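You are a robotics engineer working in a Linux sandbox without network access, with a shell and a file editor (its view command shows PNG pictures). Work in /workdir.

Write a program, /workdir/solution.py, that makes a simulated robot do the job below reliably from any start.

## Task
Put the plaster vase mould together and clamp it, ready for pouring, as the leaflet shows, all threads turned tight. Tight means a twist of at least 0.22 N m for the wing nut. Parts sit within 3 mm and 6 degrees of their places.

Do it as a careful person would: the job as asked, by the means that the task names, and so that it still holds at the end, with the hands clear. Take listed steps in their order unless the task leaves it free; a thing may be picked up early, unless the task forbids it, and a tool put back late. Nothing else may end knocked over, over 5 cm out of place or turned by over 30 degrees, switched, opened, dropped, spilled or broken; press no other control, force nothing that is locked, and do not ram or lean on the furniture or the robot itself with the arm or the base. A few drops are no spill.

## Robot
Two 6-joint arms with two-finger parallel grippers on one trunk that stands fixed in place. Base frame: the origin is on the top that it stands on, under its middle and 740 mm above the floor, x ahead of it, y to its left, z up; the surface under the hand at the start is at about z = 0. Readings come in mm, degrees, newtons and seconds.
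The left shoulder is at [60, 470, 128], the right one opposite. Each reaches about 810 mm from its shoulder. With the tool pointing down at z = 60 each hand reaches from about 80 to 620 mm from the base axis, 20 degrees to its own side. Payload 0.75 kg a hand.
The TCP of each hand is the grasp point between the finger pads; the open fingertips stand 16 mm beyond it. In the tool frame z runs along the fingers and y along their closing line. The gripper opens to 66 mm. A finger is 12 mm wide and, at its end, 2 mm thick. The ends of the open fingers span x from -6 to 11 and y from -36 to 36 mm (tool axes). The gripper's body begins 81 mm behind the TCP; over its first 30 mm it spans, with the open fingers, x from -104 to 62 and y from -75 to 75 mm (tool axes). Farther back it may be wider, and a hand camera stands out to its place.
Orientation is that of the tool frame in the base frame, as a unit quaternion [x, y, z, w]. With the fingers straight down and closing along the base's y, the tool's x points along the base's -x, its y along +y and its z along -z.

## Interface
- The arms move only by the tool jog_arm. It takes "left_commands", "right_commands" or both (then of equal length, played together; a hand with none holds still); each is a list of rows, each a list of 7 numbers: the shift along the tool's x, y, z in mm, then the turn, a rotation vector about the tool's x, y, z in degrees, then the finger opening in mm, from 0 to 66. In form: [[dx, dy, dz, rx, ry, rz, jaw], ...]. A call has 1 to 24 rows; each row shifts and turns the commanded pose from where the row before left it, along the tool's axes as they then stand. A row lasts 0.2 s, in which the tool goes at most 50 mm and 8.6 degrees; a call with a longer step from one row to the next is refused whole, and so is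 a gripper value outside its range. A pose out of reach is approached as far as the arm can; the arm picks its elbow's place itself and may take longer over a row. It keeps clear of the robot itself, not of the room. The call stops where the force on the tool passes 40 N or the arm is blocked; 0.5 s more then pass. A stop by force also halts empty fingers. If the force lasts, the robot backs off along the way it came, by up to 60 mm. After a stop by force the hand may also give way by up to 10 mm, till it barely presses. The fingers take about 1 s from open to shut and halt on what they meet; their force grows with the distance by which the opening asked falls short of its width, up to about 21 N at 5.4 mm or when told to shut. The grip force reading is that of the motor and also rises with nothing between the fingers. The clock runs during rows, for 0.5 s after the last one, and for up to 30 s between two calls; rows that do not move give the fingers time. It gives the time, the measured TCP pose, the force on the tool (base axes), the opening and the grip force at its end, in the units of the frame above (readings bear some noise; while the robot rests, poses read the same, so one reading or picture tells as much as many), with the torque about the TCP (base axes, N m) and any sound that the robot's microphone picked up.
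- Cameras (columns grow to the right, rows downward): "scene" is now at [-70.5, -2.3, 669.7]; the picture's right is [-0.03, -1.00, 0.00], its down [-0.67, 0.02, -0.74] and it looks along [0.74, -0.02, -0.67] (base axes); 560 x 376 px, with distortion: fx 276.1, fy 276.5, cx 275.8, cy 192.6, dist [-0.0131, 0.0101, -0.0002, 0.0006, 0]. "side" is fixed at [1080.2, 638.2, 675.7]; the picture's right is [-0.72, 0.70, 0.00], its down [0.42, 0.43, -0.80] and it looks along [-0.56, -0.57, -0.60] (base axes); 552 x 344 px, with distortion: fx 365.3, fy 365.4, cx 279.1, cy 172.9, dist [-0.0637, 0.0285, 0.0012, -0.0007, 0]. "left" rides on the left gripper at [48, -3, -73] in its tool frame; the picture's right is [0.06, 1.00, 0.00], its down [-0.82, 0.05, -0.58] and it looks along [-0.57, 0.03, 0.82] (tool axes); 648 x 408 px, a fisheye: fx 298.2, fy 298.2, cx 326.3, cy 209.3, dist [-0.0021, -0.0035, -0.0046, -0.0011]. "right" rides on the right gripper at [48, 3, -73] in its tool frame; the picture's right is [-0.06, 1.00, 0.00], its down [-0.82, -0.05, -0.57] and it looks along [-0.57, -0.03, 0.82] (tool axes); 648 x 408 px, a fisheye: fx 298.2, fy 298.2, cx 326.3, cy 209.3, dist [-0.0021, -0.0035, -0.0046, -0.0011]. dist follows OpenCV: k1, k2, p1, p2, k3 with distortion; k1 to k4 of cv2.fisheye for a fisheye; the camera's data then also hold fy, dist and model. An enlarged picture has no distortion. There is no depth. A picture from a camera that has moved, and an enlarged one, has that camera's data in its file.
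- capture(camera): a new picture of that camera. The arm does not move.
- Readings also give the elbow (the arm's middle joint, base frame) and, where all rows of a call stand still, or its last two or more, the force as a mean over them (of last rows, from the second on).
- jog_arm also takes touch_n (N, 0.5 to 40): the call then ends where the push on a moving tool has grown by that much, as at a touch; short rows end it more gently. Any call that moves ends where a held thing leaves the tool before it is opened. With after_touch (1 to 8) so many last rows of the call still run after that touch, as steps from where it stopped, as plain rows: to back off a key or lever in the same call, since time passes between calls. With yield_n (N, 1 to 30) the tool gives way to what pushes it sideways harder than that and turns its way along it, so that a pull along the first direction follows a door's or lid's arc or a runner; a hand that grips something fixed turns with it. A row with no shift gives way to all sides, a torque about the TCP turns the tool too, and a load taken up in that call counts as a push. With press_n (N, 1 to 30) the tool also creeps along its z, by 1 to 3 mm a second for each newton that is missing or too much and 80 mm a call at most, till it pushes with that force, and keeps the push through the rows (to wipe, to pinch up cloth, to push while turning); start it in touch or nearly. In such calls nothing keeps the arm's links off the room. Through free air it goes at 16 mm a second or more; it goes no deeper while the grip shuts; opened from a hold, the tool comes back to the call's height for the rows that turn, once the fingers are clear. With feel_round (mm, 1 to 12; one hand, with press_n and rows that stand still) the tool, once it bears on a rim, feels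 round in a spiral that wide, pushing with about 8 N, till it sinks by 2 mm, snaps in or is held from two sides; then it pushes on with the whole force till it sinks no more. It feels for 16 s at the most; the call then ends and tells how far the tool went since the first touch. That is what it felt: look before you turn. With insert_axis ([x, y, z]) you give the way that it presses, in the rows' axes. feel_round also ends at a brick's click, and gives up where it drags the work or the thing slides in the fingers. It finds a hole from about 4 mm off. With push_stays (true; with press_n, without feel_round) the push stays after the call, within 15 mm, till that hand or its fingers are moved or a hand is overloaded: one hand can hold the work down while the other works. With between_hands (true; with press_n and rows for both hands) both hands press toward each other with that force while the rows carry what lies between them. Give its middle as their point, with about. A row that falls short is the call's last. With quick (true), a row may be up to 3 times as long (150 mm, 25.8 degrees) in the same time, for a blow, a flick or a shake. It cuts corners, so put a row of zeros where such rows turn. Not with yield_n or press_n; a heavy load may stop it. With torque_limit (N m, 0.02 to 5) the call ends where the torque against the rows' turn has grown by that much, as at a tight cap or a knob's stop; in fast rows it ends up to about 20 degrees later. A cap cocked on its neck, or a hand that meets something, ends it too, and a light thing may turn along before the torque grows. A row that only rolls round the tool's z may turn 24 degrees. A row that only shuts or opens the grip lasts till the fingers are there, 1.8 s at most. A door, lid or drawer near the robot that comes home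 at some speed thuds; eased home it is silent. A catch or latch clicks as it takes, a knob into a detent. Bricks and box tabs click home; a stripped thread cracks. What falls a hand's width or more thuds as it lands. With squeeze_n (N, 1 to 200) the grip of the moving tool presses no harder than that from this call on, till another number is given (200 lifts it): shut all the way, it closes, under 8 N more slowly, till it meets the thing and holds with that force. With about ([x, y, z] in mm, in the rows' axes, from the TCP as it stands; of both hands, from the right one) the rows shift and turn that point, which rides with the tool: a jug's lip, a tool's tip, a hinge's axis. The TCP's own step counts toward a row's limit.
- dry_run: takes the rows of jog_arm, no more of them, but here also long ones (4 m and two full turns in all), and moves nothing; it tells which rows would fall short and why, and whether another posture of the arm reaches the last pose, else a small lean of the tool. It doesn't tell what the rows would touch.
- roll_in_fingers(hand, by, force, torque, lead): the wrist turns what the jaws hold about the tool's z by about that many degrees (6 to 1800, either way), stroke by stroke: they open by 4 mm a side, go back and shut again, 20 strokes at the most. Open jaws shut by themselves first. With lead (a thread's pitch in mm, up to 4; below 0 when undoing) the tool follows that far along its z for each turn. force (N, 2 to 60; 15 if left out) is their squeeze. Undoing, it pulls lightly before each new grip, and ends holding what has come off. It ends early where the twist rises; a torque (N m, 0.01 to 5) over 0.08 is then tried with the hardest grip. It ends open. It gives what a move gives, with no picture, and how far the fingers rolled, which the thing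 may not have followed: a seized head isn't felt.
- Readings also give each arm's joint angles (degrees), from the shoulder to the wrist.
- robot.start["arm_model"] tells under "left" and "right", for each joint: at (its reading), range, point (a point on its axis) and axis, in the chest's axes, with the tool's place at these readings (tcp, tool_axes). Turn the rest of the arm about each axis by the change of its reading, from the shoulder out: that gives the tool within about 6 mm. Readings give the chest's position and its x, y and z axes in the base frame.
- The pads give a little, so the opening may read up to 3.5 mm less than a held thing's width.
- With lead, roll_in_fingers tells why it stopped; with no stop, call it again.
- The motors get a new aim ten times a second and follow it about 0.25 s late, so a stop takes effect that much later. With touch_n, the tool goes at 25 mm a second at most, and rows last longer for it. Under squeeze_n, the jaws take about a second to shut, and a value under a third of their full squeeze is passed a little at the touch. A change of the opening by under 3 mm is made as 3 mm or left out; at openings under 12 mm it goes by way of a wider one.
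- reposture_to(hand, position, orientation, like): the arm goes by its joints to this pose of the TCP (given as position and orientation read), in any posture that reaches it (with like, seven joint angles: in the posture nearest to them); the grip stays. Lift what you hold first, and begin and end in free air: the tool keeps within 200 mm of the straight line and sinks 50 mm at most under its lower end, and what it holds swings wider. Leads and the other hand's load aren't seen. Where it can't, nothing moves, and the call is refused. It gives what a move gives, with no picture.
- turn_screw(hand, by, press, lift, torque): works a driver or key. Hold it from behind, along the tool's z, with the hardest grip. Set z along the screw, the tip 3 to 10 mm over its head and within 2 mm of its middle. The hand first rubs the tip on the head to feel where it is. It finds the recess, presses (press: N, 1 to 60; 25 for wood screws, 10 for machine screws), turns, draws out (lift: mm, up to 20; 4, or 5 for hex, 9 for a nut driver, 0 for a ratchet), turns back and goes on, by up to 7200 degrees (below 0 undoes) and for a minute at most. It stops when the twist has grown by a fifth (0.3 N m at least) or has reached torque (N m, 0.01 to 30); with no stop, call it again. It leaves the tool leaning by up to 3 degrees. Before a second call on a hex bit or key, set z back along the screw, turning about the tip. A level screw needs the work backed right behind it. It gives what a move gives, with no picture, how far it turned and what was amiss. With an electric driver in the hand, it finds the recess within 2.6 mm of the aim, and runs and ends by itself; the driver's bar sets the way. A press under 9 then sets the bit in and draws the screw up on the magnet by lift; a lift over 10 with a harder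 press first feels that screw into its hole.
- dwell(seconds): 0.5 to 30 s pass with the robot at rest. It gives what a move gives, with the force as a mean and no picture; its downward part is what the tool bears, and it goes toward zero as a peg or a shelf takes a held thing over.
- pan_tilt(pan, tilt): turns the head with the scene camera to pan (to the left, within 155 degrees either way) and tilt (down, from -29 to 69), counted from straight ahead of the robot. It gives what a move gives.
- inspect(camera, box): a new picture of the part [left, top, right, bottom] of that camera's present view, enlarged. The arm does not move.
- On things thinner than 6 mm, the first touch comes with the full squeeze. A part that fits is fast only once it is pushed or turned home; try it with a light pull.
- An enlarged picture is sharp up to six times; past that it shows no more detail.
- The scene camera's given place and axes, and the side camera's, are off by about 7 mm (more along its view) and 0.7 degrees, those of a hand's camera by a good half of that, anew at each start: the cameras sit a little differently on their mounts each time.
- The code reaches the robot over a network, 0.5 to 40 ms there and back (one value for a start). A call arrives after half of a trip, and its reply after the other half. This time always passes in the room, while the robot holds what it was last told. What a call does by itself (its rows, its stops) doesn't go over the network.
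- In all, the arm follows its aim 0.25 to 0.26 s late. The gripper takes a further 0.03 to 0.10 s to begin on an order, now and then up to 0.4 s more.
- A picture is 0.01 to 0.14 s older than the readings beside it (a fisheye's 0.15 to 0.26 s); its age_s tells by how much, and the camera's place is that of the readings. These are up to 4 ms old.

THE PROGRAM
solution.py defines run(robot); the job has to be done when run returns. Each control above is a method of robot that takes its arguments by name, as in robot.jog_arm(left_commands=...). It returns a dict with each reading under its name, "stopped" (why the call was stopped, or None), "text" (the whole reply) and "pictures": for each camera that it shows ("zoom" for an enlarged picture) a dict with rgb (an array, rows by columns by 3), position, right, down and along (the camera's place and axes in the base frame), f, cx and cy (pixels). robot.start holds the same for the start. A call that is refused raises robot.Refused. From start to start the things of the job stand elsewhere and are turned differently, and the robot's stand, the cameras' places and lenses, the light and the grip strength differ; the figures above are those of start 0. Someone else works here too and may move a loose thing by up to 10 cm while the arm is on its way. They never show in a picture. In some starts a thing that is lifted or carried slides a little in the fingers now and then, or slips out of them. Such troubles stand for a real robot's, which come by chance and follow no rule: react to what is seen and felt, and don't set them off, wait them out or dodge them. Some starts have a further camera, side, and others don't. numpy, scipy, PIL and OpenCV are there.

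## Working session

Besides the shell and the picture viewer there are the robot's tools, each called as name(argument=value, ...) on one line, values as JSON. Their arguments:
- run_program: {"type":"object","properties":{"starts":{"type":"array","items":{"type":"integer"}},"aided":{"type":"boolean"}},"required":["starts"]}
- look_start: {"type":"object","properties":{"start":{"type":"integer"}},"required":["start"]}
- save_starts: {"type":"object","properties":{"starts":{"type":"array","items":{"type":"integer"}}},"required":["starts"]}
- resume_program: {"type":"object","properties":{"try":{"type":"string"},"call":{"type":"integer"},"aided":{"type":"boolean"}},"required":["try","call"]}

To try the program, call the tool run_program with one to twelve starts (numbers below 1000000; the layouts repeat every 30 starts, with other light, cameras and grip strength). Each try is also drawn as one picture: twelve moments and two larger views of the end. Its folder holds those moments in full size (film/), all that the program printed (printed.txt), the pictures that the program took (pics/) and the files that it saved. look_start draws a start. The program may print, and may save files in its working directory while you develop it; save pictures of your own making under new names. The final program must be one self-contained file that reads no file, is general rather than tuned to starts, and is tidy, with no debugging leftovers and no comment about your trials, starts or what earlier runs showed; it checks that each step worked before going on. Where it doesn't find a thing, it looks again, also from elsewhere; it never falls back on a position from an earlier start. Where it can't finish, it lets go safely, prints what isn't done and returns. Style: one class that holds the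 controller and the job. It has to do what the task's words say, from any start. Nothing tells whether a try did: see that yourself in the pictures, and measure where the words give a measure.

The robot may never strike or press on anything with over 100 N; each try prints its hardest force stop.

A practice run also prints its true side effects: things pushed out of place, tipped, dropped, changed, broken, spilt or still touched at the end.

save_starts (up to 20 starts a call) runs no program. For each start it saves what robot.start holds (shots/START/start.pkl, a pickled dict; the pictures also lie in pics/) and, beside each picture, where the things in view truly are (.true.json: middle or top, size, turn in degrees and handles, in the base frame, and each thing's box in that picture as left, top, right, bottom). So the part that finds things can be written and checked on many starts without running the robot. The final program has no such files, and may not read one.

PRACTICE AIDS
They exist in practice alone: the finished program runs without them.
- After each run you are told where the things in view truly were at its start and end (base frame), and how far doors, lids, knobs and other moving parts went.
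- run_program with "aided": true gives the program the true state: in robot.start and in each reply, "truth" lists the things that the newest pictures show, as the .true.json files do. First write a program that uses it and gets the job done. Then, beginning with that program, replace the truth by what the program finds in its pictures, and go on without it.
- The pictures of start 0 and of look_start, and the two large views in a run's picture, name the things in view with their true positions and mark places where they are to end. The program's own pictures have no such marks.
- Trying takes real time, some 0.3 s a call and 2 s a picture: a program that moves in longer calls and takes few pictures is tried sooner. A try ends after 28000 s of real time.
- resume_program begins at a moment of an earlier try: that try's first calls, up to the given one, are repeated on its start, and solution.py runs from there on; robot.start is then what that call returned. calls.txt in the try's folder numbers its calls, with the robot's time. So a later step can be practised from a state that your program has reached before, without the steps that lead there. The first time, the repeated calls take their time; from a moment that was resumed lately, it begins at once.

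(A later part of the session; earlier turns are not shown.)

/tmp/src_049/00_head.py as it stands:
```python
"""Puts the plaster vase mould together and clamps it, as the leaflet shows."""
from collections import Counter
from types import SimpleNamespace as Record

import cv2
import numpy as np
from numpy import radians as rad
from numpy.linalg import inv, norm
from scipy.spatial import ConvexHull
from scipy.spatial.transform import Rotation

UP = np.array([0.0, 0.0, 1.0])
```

```bash
cd /workdir; wc -l src/*.py; ls tools; cat src/00_head.py src/10_geom.py src/25_models.py
```

```text
    15 src/00_head.py
    73 src/10_geom.py
    61 src/20_mesh.py
   108 src/25_models.py
    96 src/30_arm.py
   210 src/40_vision.py
   171 src/45_find.py
   128 src/50_room.py
    91 src/52_grips.py
   248 src/55_plan.py
    52 src/57_calibration.py
   379 src/60_job.py
   247 src/62_handle.py
   148 src/64_steps.py
     4 src/70_run.py
  2031 total
ed.py
jobs.py
lay.py
lay2.py
lg.sh
lib.py
mk.sh
mkex.sh
mont.py
plan_view.py
plot.py
tf.sh
tp.sh
tq.py
tr.sh
"""Puts the plaster vase mould together and clamps it, as the leaflet shows."""
from collections import Counter
from contextlib import suppress
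from types import SimpleNamespace as Record

import cv2
import numpy as np
from numpy import radians as rad
from numpy.linalg import inv, norm
from scipy.spatial import ConvexHull
from scipy.spatial.transform import Rotation

UP = np.array([0.0, 0.0, 1.0])


# ---------------------------------------------------------------- frames (mm, radians, 4 x 4 poses)

def rot(axis, angle):
    """Rotation matrix about an axis, given as 'x', 'y', 'z' or a unit vector."""
    if isinstance(axis, str):
        axis = np.eye(3)["xyz".index(axis)]
    return cv2.Rodrigues(np.asarray(axis, float) * angle)[0]


def pose(R=None, p=(0, 0, 0)):
    T = np.eye(4)
    T[:3, 3] = p
    if R is not None:
        T[:3, :3] = R
    return T


def apply(T, points):
    return np.asarray(points, float) @ T[:3, :3].T + T[:3, 3]


def unit(v):
    return v / np.maximum(norm(v, axis=-1, keepdims=True), 1e-9)


def rotvec(R):
    return Rotation.from_matrix(R).as_rotvec()


def nudged(T, d):
    """T shifted by d[:3] and turned about its own origin by d[3:], both in the outer axes."""
    return pose(cv2.Rodrigues(np.asarray(d[3:], float))[0] @ T[:3, :3], T[:3, 3] + d[:3])


def offset(T, origin):
    """The nudge that takes origin to T."""
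    return np.r_[T[:3, 3] - origin[:3, 3], rotvec(T[:3, :3] @ origin[:3, :3].T)]


def shifted(T, shift):
    return pose(T[:3, :3], T[:3, 3] + shift)


def raised(T, height):
    return shifted(T, UP * height)


def yawed(angle, p=(0, 0, 0)):
    return pose(rot("z", angle), p)


def yaw_of(T):
    return np.arctan2(T[1, 0], T[0, 0])


def lean_of(T):
    """Angle between the pose's z and the vertical."""
    return np.arccos(np.clip(T[2, 2], -1, 1))


def wrapped(angle, period=2 * np.pi):
    return (angle + period / 2) % period - period / 2



def between(first, last, part):
    return nudged(first, part * offset(last, first))


def steps_between(first, last, stride, turn):
    """How many steps of at most stride (mm) and turn (degrees) lead from one pose to another."""
    d = offset(last, first)
    return int(max(norm(d[:3]) / stride, norm(d[3:]) / rad(turn))) + 1


# ---------------------------------------------------------------- the things (each with its origin on the mould's axis, z up)

BOARD_TOP, BOARD_HALF = 12.0, np.array([165.0, 420.0])
ROD_X, ROD_RADIUS, ROD_SHOULDER, ROD_TOP = 78.0, 6.8, 115.8, 138.2
DISC_TOP, SIDE_HEIGHT, LEDGE, COLLAR_HEIGHT, YOKE_HEIGHT = 28.2, 70.0, 32.0, 18.0, 10.0
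STUD = np.array([35.0, 0.0, SIDE_HEIGHT])


def opening_at(x, y, z, radius, facing=1):
    """The rim of a hole in a level face."""
    return lathe([(radius + 0.1, z + 0.04 * facing), (radius, z + 0.05 * facing)][::facing], 16, (x, y, 0), caps=False)


def tube(inner, outer, height):
    return lathe([(inner, 0), (outer, 0), (outer, height), (inner, height), (inner, 0)], 40, caps=False)


def base_mesh():
    studs = [lathe([(5.35, DISC_TOP), (4.55, DISC_TOP + 2.6), (3, DISC_TOP + 5.6)], 10, (*at[:2], 0))
             for at in arc(39, 0, rad([90 * k + s for k in range(4) for s in (-22, 22)]))]
    rods = [lathe(profile, 12, (x, 0, 0)) for x in (-ROD_X, ROD_X) for profile in
            ([(ROD_RADIUS, 8.7), (ROD_RADIUS, ROD_SHOULDER)], [(3.85, ROD_SHOULDER), (3.85, ROD_TOP - 1.2), (3.2, ROD_TOP)])]
    disc = lathe([(51, 8.7), (51, DISC_TOP - 1.7), (49.8, DISC_TOP)], 40)
    return mesh(block((-99.8, -64.8, 2.9), (99.8, 64.8, 8.7)), disc, lathe([(13.2, DISC_TOP + 1), (13.2, DISC_TOP + 2.6)], 20), *studs, *rods)


def side_mesh():
    across = np.linspace(-1, 1, 11)
    profile = ((0, 51, 21.2), (24, 51, 26.7), (LEDGE, 51, 27.4), (LEDGE + 0.01, 48, 27.4), (44, 48, 26),
               (67, 48, 22.3), (SIDE_HEIGHT, 46.1, 22.7))
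    rings = [np.vstack([arc(outer, z, across * (np.pi / 4 - 0.34 / outer)), arc(inner, z, across * (0.34 / inner - np.pi / 4))])
             for z, outer, inner in profile]
    return mesh(loft(rings), lathe([(5.3, SIDE_HEIGHT), (3.2, SIDE_HEIGHT + 6)], 12, (35, 0, 0)),
                *[opening_at(36.5, y, 0, 6.2, -1) for y in (-14.5, 14.5)])


def nut_mesh():
    wing = prism([(8.5, 3.35), (18.7, 8), (20.6, 20.6), (13, 21.7), (6, 10.8), (7.2, 7.1)], -1.66, 1.66)
    return mesh(lathe([(8.5, 0), (8.5, 11)], 20), opening_at(0, 0, 11, 4.3), opening_at(0, 0, 0, 4.3, -1),
                *[placed(pose(rot("z", a) @ rot("x", np.pi / 2)), wing) for a in (0, np.pi)])


def yoke_mesh():
    outline = [(-95, -14), (-87, -22), (87, -22), (95, -14), (95, 14), (87, 22), (-87, 22), (-95, 14)]
    return mesh(prism(outline, 0, YOKE_HEIGHT),
                *[opening_at(x, 0, YOKE_HEIGHT, r) for x, r in ((0, 11.8), (-ROD_X, 4.75), (ROD_X, 4.75))])


def fingers_mesh(opening):
    """The ends of the two fingers in the tool frame."""
    sections = ((-30, -18.07, 17.59, 4.62, 3.0, 22.55), (16, -1.26, 8.65, -0.1, -0.1, 1.53))
    body = mesh(*[loft([[(x, s * (opening / 2 + y), z) for x, y in ((low, a), (high, b), (high, out), (low, out))[::s]]
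                        for z, low, high, a, b, out in sections]) for s in (1, -1)])
    real = body.points[body.edges][:, :, 2].max(1) > 0
    body.edges, body.pairs, body.sharp = body.edges[real], body.pairs[real], False
    return body


COLLAR_RING = lathe([(21.2, 0), (47.3, 0), (47.3, COLLAR_HEIGHT - 0.95), (46.55, COLLAR_HEIGHT), (21.4, COLLAR_HEIGHT), (21.2, 0)], caps=False)
MESH = {
    "base": base_mesh(),
    "side": side_mesh(),
    "hoop": mesh(tube(48.8, 52, 16), block((-6.25, 51.5, 0), (6.25, 68.6, 16)), block((-6.25, -68.6, 0), (6.25, -51.5, 16))),
    "collar": mesh(COLLAR_RING, *[placed(yawed(rad(a)), block((45.7, -2.27, 1.5), (47.45, 2.27, COLLAR_HEIGHT + 0.05))) for a in range(0, 360, 90)]),
    "yoke": yoke_mesh(),
    "nut": nut_mesh(),
    "funnel": mesh(lathe([(7.35, 0), (11, 0), (11, 18), (16.5, 18), (27, 39.4), (27, 54), (24, 54), (24, 44), (22.5, 37.5),
                          (9.5, 21), (7.35, 15), (7.35, 0)], 28, caps=False)),
    "board": mesh(block((*-BOARD_HALF, BOARD_TOP - 0.1), (*BOARD_HALF, BOARD_TOP))),
    "fittings": mesh(block((-64, 321, BOARD_TOP), (-16, 369, 32)), opening_at(-40, 345, 32, 11.8),
                     *[lathe([(3, BOARD_TOP), (3, 18)], 8, (-50, y, 0)) for y in (180, 255)],
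                     *[block((-151, y - 5, BOARD_TOP), (-99, y + 5, 24)) for y in (215, 325)]),
    "leaflet": mesh(loft([[(x, -210, z), (x, 210, z), (x - 3.5, 210, z - 2), (x - 3.5, -210, z - 2)]
                          for x, z in ((96.5, 3), (-54.5, 265))])),
}
COUNT = {"base": 1, "funnel": 1, "hoop": 1, "yoke": 1, "collar": 1, "side": 4, "nut": 2}

# For each part: the height and the turns at which it sits in the mould, and the lift that takes it over what is there.
COLLAR_SEAT = DISC_TOP + SIDE_HEIGHT
YOKE_SEAT = COLLAR_SEAT + COLLAR_HEIGHT
SEAT = {"side": (DISC_TOP, range(0, 360, 90), 85), "hoop": (DISC_TOP + LEDGE, (0, 180), 95),
        "collar": (COLLAR_SEAT, range(0, 360, 90), 50), "yoke": (YOKE_SEAT, (0, 180), 35),
        "nut": (ROD_TOP - 4, (0, 90, 180, 270), 19), "funnel": (YOKE_SEAT - 7, range(0, 360, 30), 45)}
TRAIL = 180.0
# The way into a seat, in the seat's axes: where the part is checked, and where it starts straight down.
APPROACH = {"side": ((10, 0, 18), (2, 0, 8)), "hoop": ((0, 0, 50), (0, 0, 41)), "collar": ((0, 0, 18), (0, 0, 9)),
            "yoke": ((0, 0, 35), (0, 0, 28)), "nut": ((0, 0, 14), (0, 0, 7)), "funnel": ((0, 0, 30), (0, 0, 22))}

# The turn about its own axis after which a thing looks the same, and the ways in which it can lie.
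PERIOD = {"base": 180, "side": 360, "hoop": 180, "collar": 90, "yoke": 180, "nut": 180, "funnel": 0}
UPRIGHT, OVERTURNED = np.eye(3), rot("x", np.pi)
RESTS = {
    "base": [UPRIGHT], "hoop": [UPRIGHT], "collar": [UPRIGHT], "yoke": [UPRIGHT, rot("x", np.pi / 2)],
    "side": [UPRIGHT] + [rot("y", np.pi / 2) @ rot("z", rad(a)) for a in (180, 0, 45, -45)],
    "nut": [UPRIGHT, OVERTURNED] + [rot("x", rad(a)) @ rot("z", rad(b)) for a, b in ((70, 0), (90, -15), (90, 15), (120, 0))],
    "funnel": [UPRIGHT, OVERTURNED, rot("y", rad(90)), rot("y", rad(70))],
}

# Colours against the board's grey: ranges of log(red / green), log(green / blue) and log(green).
PLASTER = ((-0.08, 0.1), (-0.08, 0.12), (0.36, 9))
TINT = {
    "base": ((-9, -0.05), (-9, -0.06), (-1.2, 0.2)), "side": PLASTER, "collar": PLASTER, "leaflet": PLASTER,
    "board": ((-9, 0.08), (-9, 0.1), (-0.55, 0.36)),
    "hoop": ((0.6, 9), (-0.2, 0.3), (-9, 9)), "yoke": ((0.21, 0.36), (0.15, 0.33), (-0.6, -0.1)),
    "funnel": ((0.1, 0.6), (1.05, 9), (-9, 9)), "nut": ((0.08, 0.36), (0.45, 1.05), (-9, 9)),
}
```

```bash
cd /workdir; cat src/50_room.py src/52_grips.py src/55_plan.py
```

```text
# ---------------------------------------------------------------- room to move

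CELL, MAP_CORNER, MAP_SIZE = 2.0, np.array([0.0, -800.0]), np.array([420, 800])
# A finger's sections: z, its range in x, and its inner and outer face from the half opening.
FINGER = np.array([(-78, -24, 24, 3, 23), (-48, -28, 28, 3, 22), (-30, -18, 18, 3, 22.5), (16, -2, 9.5, 0, 2.2)])
PADS = np.array([3.0, 0.0, 10.0])
HAND_BLOCKS = [block((-24, -78, -104), (24, 78, -77)), block((20, -14, -97), (62, 14, -72)),
               block((-122, -32, -150), (-40, 32, -95)), block((-50, -32, -230), (45, 32, -104))]


def cloud(body, pitch):
    """Points all over a body's faces."""
    parts = []
    for corners in body.points[body.faces]:
        lengths = norm(corners - corners[[1, 2, 0]], axis=1)
        a, b, tip = np.roll(corners, -lengths.argmin(), axis=0)
        across, along = (np.linspace(0, 1, int(length / pitch) + 2)[:, None] for length in (lengths.min(), lengths.max()))
        parts.append((tip + along[:, None] * (a + across * (b - a) - tip)).reshape(-1, 3))
    points = np.vstack(parts)
    return points[np.unique(np.round(points / pitch) @ (1e8, 1e4, 1), return_index=True)[1]]


def finger_section(z):
    return [np.interp(z, FINGER[:, 0], column) for column in FINGER.T[1:]]


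def finger_points(depths):
    """Points round both shut fingers, and the way in which each moves as they open."""
    points = np.array([(x, s * y, z, 0, s / 2, 0) for z in depths for low, high, inner, outer in [finger_section(z)]
                       for x in np.linspace(low, high, 4) for y in (inner, outer) for s in (1, -1)])
    return points[:, :3], points[:, 3:]


CLOUD = {kind: cloud(body, 1.3) for kind, body in MESH.items()}
SPARSE = {kind: cloud(body, 8) for kind, body in MESH.items()}
TIPS, KNUCKLES = finger_points(np.arange(16, -30, -4)), finger_points(range(-32, -79, -11))
PALM = cloud(mesh(*HAND_BLOCKS), 14)


def cells(points):
    return tuple(np.moveaxis(np.clip((points[..., :2] - MAP_CORNER) / CELL, 0, MAP_SIZE - 1).astype(int), -1, 0))


def terrain(things):
    """Height maps of the table with things on it; each is widened by the margin (mm) that is its key."""
    heights = np.zeros(MAP_SIZE, np.float32)
    for thing in things:
        points = apply(thing.pose, CLOUD[thing.kind])
        np.maximum.at(heights, cells(points), points[:, 2].astype(np.float32))
    ground = {0: heights}
    for k in range(1, 19):
        heights = cv2.dilate(heights, cv2.getStructuringElement(cv2.MORPH_RECT if k % 3 == 2 else cv2.MORPH_CROSS, (3, 3)))
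        if k in (1, 2, 4, 8, 12, 18):
            ground[2 * k] = heights
    return ground


def spread_over(poses, points):
    """Points (one set, or a set for each pose) as each of the poses places them."""
    return points @ np.swapaxes(poses[..., :3, :3], -1, -2) + poses[..., None, :3, 3]


def crowding(ground, points, *levels):
    """The cost of each set of points: that of the dearest level (margin, headroom, cost) which it breaks."""
    where = cells(points)
    return np.max([np.where((points[..., 2] < ground[margin][where] + headroom).any(-1), cost, 0)
                   for margin, headroom, cost in levels], axis=0)


def arm_crowding(arm, q, opening, ground):
    """The cost of coming close to things, for an array of postures; infinite where the arm would touch."""
    elbow, wrist, tool = true_links(arm, q)
    upper_arm = spread_over(elbow, np.linspace((0, 0, 60), (0, 0, UPPER_ARM[2]), 12) - UPPER_ARM)
    forearm = spread_over(wrist, np.linspace((-FOREARM, 0, 0), (0, 0, 0), 10))
    opening = np.reshape(opening, (-1, 1, 1))
    tips, knuckles = (spread_over(tool, points + opening * ways) for points, ways in (TIPS, KNUCKLES))
    body = np.concatenate([knuckles, spread_over(tool, PALM)], axis=1)
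    return (crowding(ground, tips, (0, -2, np.inf), (0, 0.5, 4.0), (2, 0.5, 2.0), (4, 0.5, 0.8), (8, 0, 0.3))
            + crowding(ground, body, (2, 1, np.inf), (4, 4, 4.0), (8, 7, 1.5), (16, 12, 0.5))
            + crowding(ground, upper_arm, (24, 15, np.inf), (36, 30, 1.0)) + crowding(ground, forearm, (36, 30, np.inf), (36, 60, 1.0)))


def strain(arm, tools):
    """How awkward an array of tool poses is for an arm; infinite where it can't take them."""
    span, lean = span_of(arm, tools), np.arccos(np.clip(-tools[..., 2, 2], -1, 1))
    cost = np.full(span.shape, np.inf)
    near = (span < FULL_SPAN) & (span > 165) & (lean < rad(75))
    q = true_joints(arm, tools[near])
    slack = np.minimum(q - JOINT_LOW, JOINT_HIGH - q).min(-1)
    cost[near] = (np.where(slack < 0, np.inf, 3 * np.clip(1 - slack / 0.2, 0, 1) ** 2) + (lean[near] / rad(40)) ** 2
                  + np.maximum(span[near] - 565, 0) ** 2 / 900)
    return cost


def hand_mesh(opening):
    """The fingers and their carriers, as they hide things from the hand's camera."""
    shapes = FINGER[1:], [(-70, -24, 24, 15, 52), (-40, -24, 24, 15, 50), (-29, -14, 14, 15, 46)]
    return mesh(plain=[loft([[(x, s * (opening / 2 + y), z) for x, y in ((low, inner), (high, inner), (high, outer), (low, outer))[::s]]
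                             for z, low, high, inner, outer in shape]) for shape in shapes for s in (1, -1)])


def line(arm, first, last, near, stride, turn=5):
    """Postures that take the tool along a straight line, starting out from the posture near."""
    count = steps_between(first, last, stride, turn)
    poses = np.array([between(first, last, k / count) for k in range(1, count + 1)])
    return np.unwrap(np.vstack([near, true_joints(arm, within_reach(arm, poses))]), axis=0)[1:]


def route(arm, goal, ground, headroom):
    """Postures that take the tool up as far as need be, across and down to a goal."""
    here, end = true_links(arm, arm.q)[2], true_joints(arm, goal)
    load = np.zeros((0, 3)) if arm.load is None else apply(inv(arm.grip.tool), SPARSE[arm.load.kind])
    points = np.vstack([*[at + arm.opening * ways for at, ways in (TIPS, KNUCKLES)], PALM, load])
    options = []
    for height in np.arange(min(here[2, 3], goal[2, 3]), 360, 15):
        up, down = (line(arm, T, raised(T, max(height - T[2, 3], 0)), q, 22) for T, q in ((here, arm.q), (goal, end)))
        up, down = (np.clip(leg, JOINT_LOW - 0.03, JOINT_HIGH + 0.03) for leg in (up, down))
        tools = true_links(arm, np.linspace(up[-1], down[-1], 21))[2]
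        count = int(np.ceil(max(norm(np.diff(tools[:, :3, 3], axis=0), axis=1).max() * 20 / 32,
                                np.abs(up[-1] - down[-1]).sum() / rad(11), 1)))
        fine = np.linspace(up[-1], down[-1], 3 * count + 1)
        cost = (crowding(ground, spread_over(true_links(arm, fine)[2], points),
                         (2, headroom + 2, 100), (8, headroom + 8, 10), (16, headroom + 15, 1)).max()
                + min(arm_crowding(arm, fine, arm.opening, ground).max(), 200) + height / 200)
        options.append((cost, [*up, up[-1], *fine[3::3], *down[::-1], end]))
    return min(options, key=lambda option: option[0])[1]


# ---------------------------------------------------------------- grips

def pinch(point, axis, reach, cost, depth=6.0, gap=8.0, seats=True, x=3.0):
    """A place to take a thing: across what lies within reach of a point along an axis, so deep behind the fingertips.

    The fingers open by gap beside it; seats tells whether it may go into the mould so; x is its place across the pads.
    """
    return Record(point=np.array(point, float), axis=np.array(axis, float), reach=reach, cost=cost, depth=depth, gap=gap, seats=seats, x=x)


def radial(degrees, radius=1.0, z=0.0):
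    return arc(radius, z, rad([degrees]))[0]


def in_wing(degrees):
    return radial(degrees)[[0, 2, 1]]


PINCHES = {
    "base": [pinch((x, 0, 96), radial(a), 9, 0) for x in (-ROD_X, ROD_X) for a in range(0, 180, 15)],
    "side": [pinch(radial(a, 35, 62), radial(a), 16, (a / 30) ** 2, 7, 6) for a in (-30, -15, 0, 15, 30)],
    "hoop": [pinch((0, y, 9), (1, 0, 0), 8, 0) for y in (-62, 62)]
    + [pinch(radial(a, 50.4, 9), radial(a), 4, 1, seats=False) for a in range(0, 360, 15) if abs(a % 180 - 90) > 20],
    "collar": [pinch(radial(a, 34, z), radial(a), 15, cost, 7, 6) for a in range(0, 360, 15) for z, cost in ((11, 0), (15, 1))],
    "yoke": [pinch((x, 0, 7), (0, 1, 0), 25, abs(x) / 20, 4) for x in (-35, 0, 35)],
    "funnel": [pinch((0, 0, 47), radial(a), 30, 0.5, 5) for a in range(0, 180, 15)]
    + [pinch(radial(a, 25.5, 48), radial(a), 4, 1) for a in range(0, 360, 20)],
    "nut": [pinch((0, 0, 6), (0, 1, 0), 10, 0, 3.5, x=1.5), pinch((0, 0, 17), (1, 0, 0), 25, 0.5, 5, 6, seats=False)]
    + [pinch((0, y, 5.5), UP, 7, cost, depth, 5, seats=False) for y, depth, cost in ((0, 4, 1), (6.5, 4, 2.5), (-6.5, 4, 2.5))]
    + [pinch((s * 14.2, 0, 12.3), in_wing(-s * 32.7), 9, cost, depth, 5, seats=False) for s in (1, -1) for depth, cost in ((6, 0), (3.5, 2))]
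    + [pinch((s * 6, 0, 10.3), in_wing(s * 35.3), 22, 3, 5, 6, seats=False) for s in (1, -1)],
}


def grips_of(kind):
    """All ways to take a thing: the tool's poses in its frame, with widths, openings and costs."""
    found = []
    for place in PINCHES[kind]:
        away = CLOUD[kind] - place.point
        along = away @ place.axis
        ends = along[(norm(np.cross(away, place.axis), axis=1) < 0.6 * place.depth) & (np.abs(along) < place.reach)]
        middle, width = place.point + place.axis * (ends.max() + ends.min()) / 2, np.ptp(ends)
        opening = min(width + 2 * place.gap, 66)
        first = unit(np.cross(place.axis, (0, 1, 0) if abs(place.axis[2]) > 1e-3 else UP))
        for angle in np.arange(0, 360, 7.5 if kind in ("nut", "side") else 15):
            ahead = rot(place.axis, rad(angle)) @ first
            for closing in (place.axis, -place.axis):
                tool = pose(np.c_[np.cross(closing, ahead), closing, ahead], middle) @ pose(None, (-place.x, 0, place.depth - 16))
                x, y, z = apply(inv(tool), CLOUD[kind]).T
                low, high, inner, outer = finger_section(z)
                swept = (z < 16.5) & (x > low) & (x < high) & (np.abs(y) < opening / 2 + outer + 2)
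                early = np.max(np.abs(y[swept]) - inner[swept], initial=0) - width / 2
                if early < 3.5 and not np.any((z < -66) & (np.abs(x) < 65)):
                    seats = place.seats and (kind != "nut" or ahead[2] < -0.999)
                    found.append((tool, width, opening, place.cost + max(early, 0) ** 2 / 8, seats))
    return table_of(found)


def stud_grips():
    """The ways to take a lying side by its stud, with an edge of each finger flat on the top face."""
    found = []
    for a in range(0, 360, 15):
        ahead, closing = -radial(a, np.cos(rad(13)), np.sin(rad(13))), -radial(a + 90)
        tips = pose(np.c_[np.cross(closing, ahead), closing, ahead], STUD - radial(a, 4.5, 0.5))
        found.append((tips @ pose(None, (-8.65, 0, -16)), 9.5, 22.0, 0.0, False))
    return table_of(found)


def astride(arm, spot, roll):
    """The tool's pose with a finger on each side of a nut that stands at a spot, and the wrist at a roll."""
    tool = within_reach(arm, pose(DOWNWARD, spot + 20.5 * UP))
    return tool @ yawed(roll - true_joints(arm, tool)[5])


def table_of(grips):
    return Record(**dict(zip(("tool", "width", "opening", "cost", "seats"), map(np.array, zip(*grips)))))


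def one_of(grips, k):
    return Record(**{name: values[k] for name, values in vars(grips).items()})


def alike(grips, grip):
    """Which of the grips are much the same as one."""
    change = inv(grip.tool) @ grips.tool
    return (norm(change[:, :3, 3], axis=1) < 12) & (np.trace(change[:, :3, :3], axis1=1, axis2=2) > 1 + 2 * np.cos(rad(20)))


GRIPS = {"stud": stud_grips(), **{kind: grips_of(kind) for kind in PINCHES}}


# ---------------------------------------------------------------- planning

MOVE_COST, STAND_OFF = 5.0, 55.0
SMALL_DROP = 3.0  # a fingertip may touch down so much before what it holds
HAND_OUTLINE = (lambda points: points[ConvexHull(points).vertices])(np.vstack([TIPS[0], KNUCKLES[0], PALM]))
# A lying nut may be set down lying on a wing, or tipped so little that it falls upright.
NUT_LYING = [rot("x", np.pi / 2) @ rot("z", rad(a)) for a in (-18, 18)]
NUT_TIPPED = [rot(radial(a), rad(27)) for a in (-45, 0, 45)]
# The tool may come at a slant to a grip; the thing then rights itself as the fingers shut.
SLANT_ANGLES = np.array([(0, 0, 0), *[(a, 0, 0) for a in (-24, -12, 12, 24)], (0, 0, -15), (0, 0, 15)])
SLANTS = np.array([nudged(pose(None, PADS), np.r_[0, 0, 0, rad(angles)]) @ pose(None, -PADS) for angles in SLANT_ANGLES])
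SLANT_SIZES = norm(SLANT_ANGLES, axis=1)


def free_places(kind, board, ground, pitch=45, margin=16, ways=()):
    """Poses in which a thing can be set down on the board, clear of everything else, and the one in which each comes to rest."""
    grid = apply(board, [(x, y, 0) for x in np.arange(-135, 136, pitch) for y in np.arange(-360, 361, pitch)])
    step = 30 if kind == "nut" else 20
    turned = [rot("z", rad(a)) for a in range(0, max(PERIOD[kind], 1), step)]
    rests, standing = list(range(len(turned))), len(turned)
    for R in ways:
        for k, a in enumerate(range(0, 360, step)):
            rests.append(k % standing if R[2, 2] > 0.7 else len(turned))
            turned.append(rot("z", rad(a)) @ R)
    turned = [resting(kind, R, np.zeros(3), BOARD_TOP) for R in turned]
    poses = np.array([shifted(T, spot * (1, 1, 0)) for spot in grid for T in turned])
    rests = np.add.outer(np.arange(len(grid)) * len(turned), rests).ravel()
    points = spread_over(poses, SPARSE[kind])
    free = np.all(np.abs(apply(inv(board), points)[..., :2]) < BOARD_HALF - 12, axis=(1, 2))
    free &= ground[margin][cells(points)].max(1) < BOARD_TOP + 1
    free &= free[rests]
    return Record(poses=poses[free], rests=np.cumsum(free)[rests[free]] - 1, lift=30, seats=False)


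def reach_costs(arm, tools, floors, lifts):
    """The cost of going to each tool pose and away from it, if nothing but the floor were in the way."""
    cost = strain(arm, tools)
    able = np.isfinite(cost)
    if not able.any():
        return cost
    tools, floors, lifts = tools[able], *(np.broadcast_to(v[:, None], able.shape)[able] for v in (floors, lifts))
    blocked = (tools[:, 2, :3] @ HAND_OUTLINE.T).min(1) + tools[:, 2, 3] < floors - 2
    close = norm(tools[:, :2, 3] - SHOULDER[arm.hand][:2], axis=1) < 330
    blocked[close] |= norm(spread_over(tools[close], HAND_OUTLINE)[..., :2] - SHOULDER[arm.hand][:2], axis=2).min(1) < 95
    high = tools.copy()
    high[:, 2, 3] += lifts
    back = backed(tools, STAND_OFF)
    cost[able] += (np.where(blocked, np.inf, 0) + 0.5 * strain(arm, within_reach(arm, back))
                   + np.maximum(span_of(arm, high) - FULL_SPAN, 0) ** 2 / 40 + np.maximum(span_of(arm, back) - FULL_SPAN, 0) / 10)
    return cost


def room_costs(arm, tools, openings, ground):
    """The cost of coming close to things at each tool pose and on the way there."""
    return np.max([arm_crowding(arm, true_joints(arm, within_reach(arm, backed(tools, back))), openings, ground)
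                   for back in (0, 20, STAND_OFF)], axis=0)


def seating_costs(arm, kind, seat, tools, widths, ground):
    """The cost of coming close to things with shut fingers on the way into a seat."""
    return np.max([arm_crowding(arm, true_joints(arm, within_reach(arm, pose(None, seat[:3, :3] @ shift) @ tools)), widths, ground)
                   for shift in (*APPROACH[kind], (0, 0, 0))], axis=0)


def taking_costs(arm, tools, openings, ground):
    """The cost of taking a thing with each of some tool poses, and the slant that suits each."""
    tools = tools @ SLANTS[:, None]
    cost = reach_costs(arm, tools, np.zeros(len(tools)), np.full(len(tools), 30)) + (SLANT_SIZES[:, None] / 10) ** 1.5
    if (able := np.isfinite(cost)).any():
        cost[able] += room_costs(arm, tools[able], np.minimum(openings + SLANT_SIZES[:, None] / 4, 66)[able], ground)
    return cost.min(0), cost.argmin(0)


def cheapest_moves(arms, kind, start, goals, stops, ground, held):
    """The first of the cheapest series of moves that takes a thing from its start to a goal, by way of some stops.

    goals holds poses, the lift that is needed over them and whether they are seats in the mould.
    held is the arm that has the thing already, if any. The room round a pose is only checked once a series leads over it.
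    """
    grips = GRIPS[kind]
    if held:
        grips = Record(**{name: np.array([*values, getattr(held.grip, name)]) for name, values in vars(grips).items()})
    poses, first = np.array([start, *goals.poses, *stops.poses]), len(goals.poses) + 1
    tools, rests = poses[:, None] @ grips.tool, np.r_[:first, first + stops.rests]
    if held:
        tools[:, -1, 2, 3] += SMALL_DROP
    lifts = np.where(np.arange(len(poses)) < first, goals.lift, 30)
    cost = np.stack([reach_costs(arm, tools, np.full(len(poses), BOARD_TOP), lifts) for arm in arms], axis=1)
    slants, bearable = np.zeros(cost.shape[1:], int), np.full(len(grips.tool), 2.0)
    if held:
        cost[0], bearable[-1] = np.inf, 6
        cost[0, [arm is held for arm in arms].index(True), -1] = 0
    else:
        cost[0], slants[:] = zip(*[taking_costs(arm, tools[0], grips.opening, ground) for arm in arms])
    cost += grips.cost / 2
    cost[:, :, :len(GRIPS[kind].tool)] += [arm.mishaps[kind] for arm in arms]
    if goals.seats:
        cost[1:first, :, ~grips.seats] = np.inf
    cost, unchecked = cost.reshape(len(poses), -1).astype(np.float32), np.arange(len(poses)) > 0
    for _ in range(500):
        rest = np.where(np.arange(len(poses)) < first, 0, np.inf).astype(np.float32)
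        rest[0], doubt = np.inf, np.float32(0.6) * unchecked
        for _ in range(3):
            onward = (cost + (rest + doubt)[:, None]).min(0)
            rest[first:] = (cost[first:] + onward).min(1)[stops.rests] + MOVE_COST
        totals = cost + (rest + doubt)[:, None]
        onward, route, ways = totals.min(0), [0], []
        if np.isinf((cost[0] + onward).min()):
            return None
        while not ways or route[-1] >= first:
            ways.append((cost[route[-1]] + onward).argmin())
            route += [landing := totals[:, ways[-1]].argmin(), rests[landing]]
        if not unchecked[route].any():
            hand, k = divmod(ways[0], len(grips.tool))
            grip = one_of(grips, k)
            grip.opening = min(grip.opening + SLANT_SIZES[slants[hand, k]] / 4, 66)
            return Record(arm=arms[hand], family=kind, grip=grip, approach=grip.tool @ SLANTS[slants[hand, k]], target=poses[route[1]],
                          rest=poses[route[2]], count=len(ways), cost=(cost[0] + onward).min())
        for i in {i for i in route if unchecked[i]}:
            unchecked[i] = False
            for arm, row in zip(arms, cost[i].reshape(len(arms), -1)):
                if (able := np.isfinite(row)).any():
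                    row[able] += room_costs(arm, tools[i, able], grips.opening[able], ground)
                    if goals.seats and i < first:
                        near = seating_costs(arm, kind, poses[i], tools[i, able], grips.width[able], ground)
                        row[able] += np.where(near < bearable[able], near, np.inf)
    return None


def next_move(arms, kind, start, goals, ground, board, held=None):
    """The next move of a thing: straight to a goal if that is easy, or else by way of the board."""
    move = cheapest_moves(arms, kind, start, goals, Record(poses=[], rests=np.zeros(0, int)), ground, held)
    ways = NUT_LYING + NUT_TIPPED if kind == "nut" and (held or lean_of(start) > 0.5) else ()
    for pitch, margin in ((67.5, 16), (33.75, 8)) if ways else ((45, 16), (22.5, 8)):
        if move is None or (move.cost > MOVE_COST + 3 and margin > 8):
            move = cheapest_moves(arms, kind, start, goals, free_places(kind, board, ground, pitch, margin, ways), ground, held) or move
    return move


def seats_for(kind, base, seated):
    """The poses in which a part of this kind may go into the mould next."""
    taken = [thing.pose for thing in seated if thing.kind == kind]
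    height, angles, lift = SEAT[kind]
    if kind == "side" and len(taken) < 3:  # the slot towards the robot stays open, as the fingers need its room beside the rods
        towards = (0, 200 * np.sign(base[1, 3]), 0) - base[:3, 3]
        angles = (0, 180, 270 if towards @ base[:3, 1] > 0 else 90)
    poses = [base @ yawed(rad(a), (x, 0, height)) for a in angles for x in ((-ROD_X, ROD_X) if kind == "nut" else (0,))]
    middle = lambda T: apply(T, MESH[kind].middle)
    gaps = np.array([min([norm(middle(T) - middle(other)) for other in taken], default=45) for T in poses])
    poses = [T for T, gap in zip(poses, gaps) if 20 < gap < (58 if kind == "side" else 200)]
    return Record(poses=poses, lift=lift, seats=True)


def rod_strain(arms, bases):
    """How far bases (an array of x, y, yaw) are from where one hand can work on each rod and both on the mould."""
    shoulders = np.array([apply(arm.stand, SHOULDER[arm.hand])[:2] for arm in arms])
    along = np.c_[np.cos(bases[:, 2]), np.sin(bases[:, 2])]
    reach = lambda shift: np.array([norm((bases[:, :2] + k * shift)[:, None] - shoulders, axis=2) for k in (-1, 1)])
    rods, wrists, middle = reach(ROD_X * along).min(2), reach(162 * along[:, ::-1] * (1, -1)).min(0), reach(0)[0]
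    beyond = np.maximum(rods - 535, 0).sum(0) + np.maximum(wrists - 560, 0).sum(1) + np.maximum(middle - 630, 0).sum(1)
    return beyond, np.maximum(middle - 560, 0).sum(1) / 40


def dragged(bases, rods, ways, length):
    """Where bases get to when one of their rods (1 or -1) is drawn along a way; the plate follows like a trailer."""
    heading = lambda angle: np.c_[np.cos(angle), np.sin(angle)]
    front = bases[:, 2] + np.pi * (rods < 0)
    after = ways + 2 * np.arctan(np.tan(wrapped(front - ways) / 2) * np.exp(-length / TRAIL))
    return np.c_[bases[:, :2] + ROD_X * (heading(front) - heading(after)) + length * heading(ways), after - np.pi * (rods < 0)]


def covered(bases, points, margin):
    """Which of the points each of the bases covers with its plate."""
    away = points[:, :2] - bases[:, None, :2]
    cos, sin = np.cos(bases[:, 2:]), np.sin(bases[:, 2:])
    return ((np.abs(away[..., 0] * cos + away[..., 1] * sin) < 100 + margin)
            & (np.abs(away[..., 1] * cos - away[..., 0] * sin) < 65 + margin))


def plan_drag(arms, base, board, things):
    """The first pull of the cheapest way to bring the base within reach, the room it needs and what is in that way."""
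    outlines = [apply(thing.pose, SPARSE[thing.kind]) for thing in things]
    outlines = [np.unique(np.round(points[points[:, 2] < 60, :2] / 8), axis=0) * 8 for points in outlines]
    prices = np.array([6.0 if thing.kind in COUNT else 100.0 for thing in things])
    corners = np.array([(x, y, 0) for x in (-100, 100) for y in (-65, 65)])
    here = np.array([[*base[:2, 3], yaw_of(base)]])
    margins = [next((m for m in (10, 5, 0) if not covered(here, points, m).any()), -8) for points in outlines]
    beam, best = [Record(at=here[0], cost=0.0, hits=np.zeros(len(things), bool), pulls=[], trail=[])], None
    while beam and len(beam[0].pulls) < 4:
        source, rods, ways = (v.ravel() for v in np.meshgrid(range(len(beam)), (-1, 1), rad(np.arange(0, 360, 15))))
        starts, hits, options = np.array([s.at for s in beam])[source], np.array([s.hits for s in beam])[source], []
        trail, astray = [], np.zeros(len(source), bool)
        pushing = np.maximum(-rods * np.cos(ways - starts[:, 2]), 0)
        for length in range(20, 161, 20):
            at = dragged(starts, rods, ways, length)
            trail.append(at)
            hits = hits | np.array([covered(at, points, margin).any(1) for points, margin in zip(outlines, margins)]).T
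            plate = apply(inv(board), spread_over(turns(2, at[:, 2]), corners) + np.c_[at[:, :2], 0 * ways][:, None])
            astray |= np.any(np.abs(plate[..., :2]) > BOARD_HALF + 25, axis=(1, 2))
            overhang = np.maximum(np.abs(plate[..., :2]) - BOARD_HALF + 5, 0).max((1, 2))
            cost = np.array([s.cost for s in beam])[source] + 3 + length * (0.01 + 0.02 * pushing)
            beyond, awkward = rod_strain(arms, at)
            merit = cost + hits @ prices + 0.15 * (beyond + 8 * (beyond > 0)) + awkward + overhang / 4 + 1e3 * astray
            for k in np.argsort(merit)[:30]:
                before = beam[source[k]]
                options.append(Record(at=at[k], cost=cost[k], hits=hits[k], merit=merit[k], done=rod_strain(arms, at[[k]])[0] == 0,
                                      pulls=[*before.pulls, (rods[k], ways[k], length)], trail=[*before.trail, *[t[k] for t in trail]]))
        options.sort(key=lambda option: option.merit)
        best = min([option for option in options if option.done][:1] + ([best] if best else []), key=lambda option: option.merit, default=None)
        beam = list({tuple(np.round(o.at / (20, 20, 0.2))): o for o in options[::-1] if not o.done}.values())
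        beam = sorted(beam, key=lambda option: option.merit)[:40]
    return best


def grip_along(arms, family, poses, grounds, extra):
    """The hand and the grip of a family that suit a thing best all along a series of its poses.

    grounds holds the room round the first of these poses or round more of them; extra adds to each grip's cost.
    """
    grips, options = GRIPS[family], []
    tools, zeros = np.array(poses)[:, None] @ grips.tool, np.zeros(len(poses))
    for arm in arms:
        cost = 1.5 * reach_costs(arm, tools, zeros, zeros).mean(0) + grips.cost + arm.mishaps[family] + extra
        if (able := np.isfinite(cost)).any():
            cost[able] += np.max([room_costs(arm, stage[able], grips.opening[able], ground) for stage, ground in zip(tools, grounds)], axis=0)
            grip = one_of(grips, cost.argmin())
            options.append(Record(arm=arm, family=family, grip=grip, approach=grip.tool, cost=cost.min()))
    return min([option for option in options if np.isfinite(option.cost)], key=lambda option: option.cost, default=None)


def grip_for_pull(arms, base, rod, shift, ground):
    """The grip on one of the base's rods that suits a pull best."""
    tools = GRIPS["base"].tool
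    extra = np.where(tools[:, 0, 3] * rod > 0, 3 - 3 * ((base @ tools)[:, :3, 1] @ unit(shift)) ** 2, np.inf)
    return grip_along(arms, "base", [shifted(base, shift * part) for part in (0, 0.5, 1)], [ground], extra)


def rising(side, board):
    """The poses through which a lying side goes as its stud is lifted: straight up at first, then over its lower edge."""
    turn, poses = pose(rot(unit(np.cross(side[:3, 2], UP)), (lean_of(side) - rad(6)) / 8)), [side]
    floor = floor_under(board, apply(side, STUD))
    for k in range(8):
        pivot = pose(None, apply(poses[-1], STUD if k < 5 else (15, 0, 0)))
        T = pivot @ turn @ inv(pivot) @ poses[-1]
        poses.append(raised(T, floor - 0.4 * k - apply(T, MESH["side"].points)[:, 2].min()))
    return poses
```

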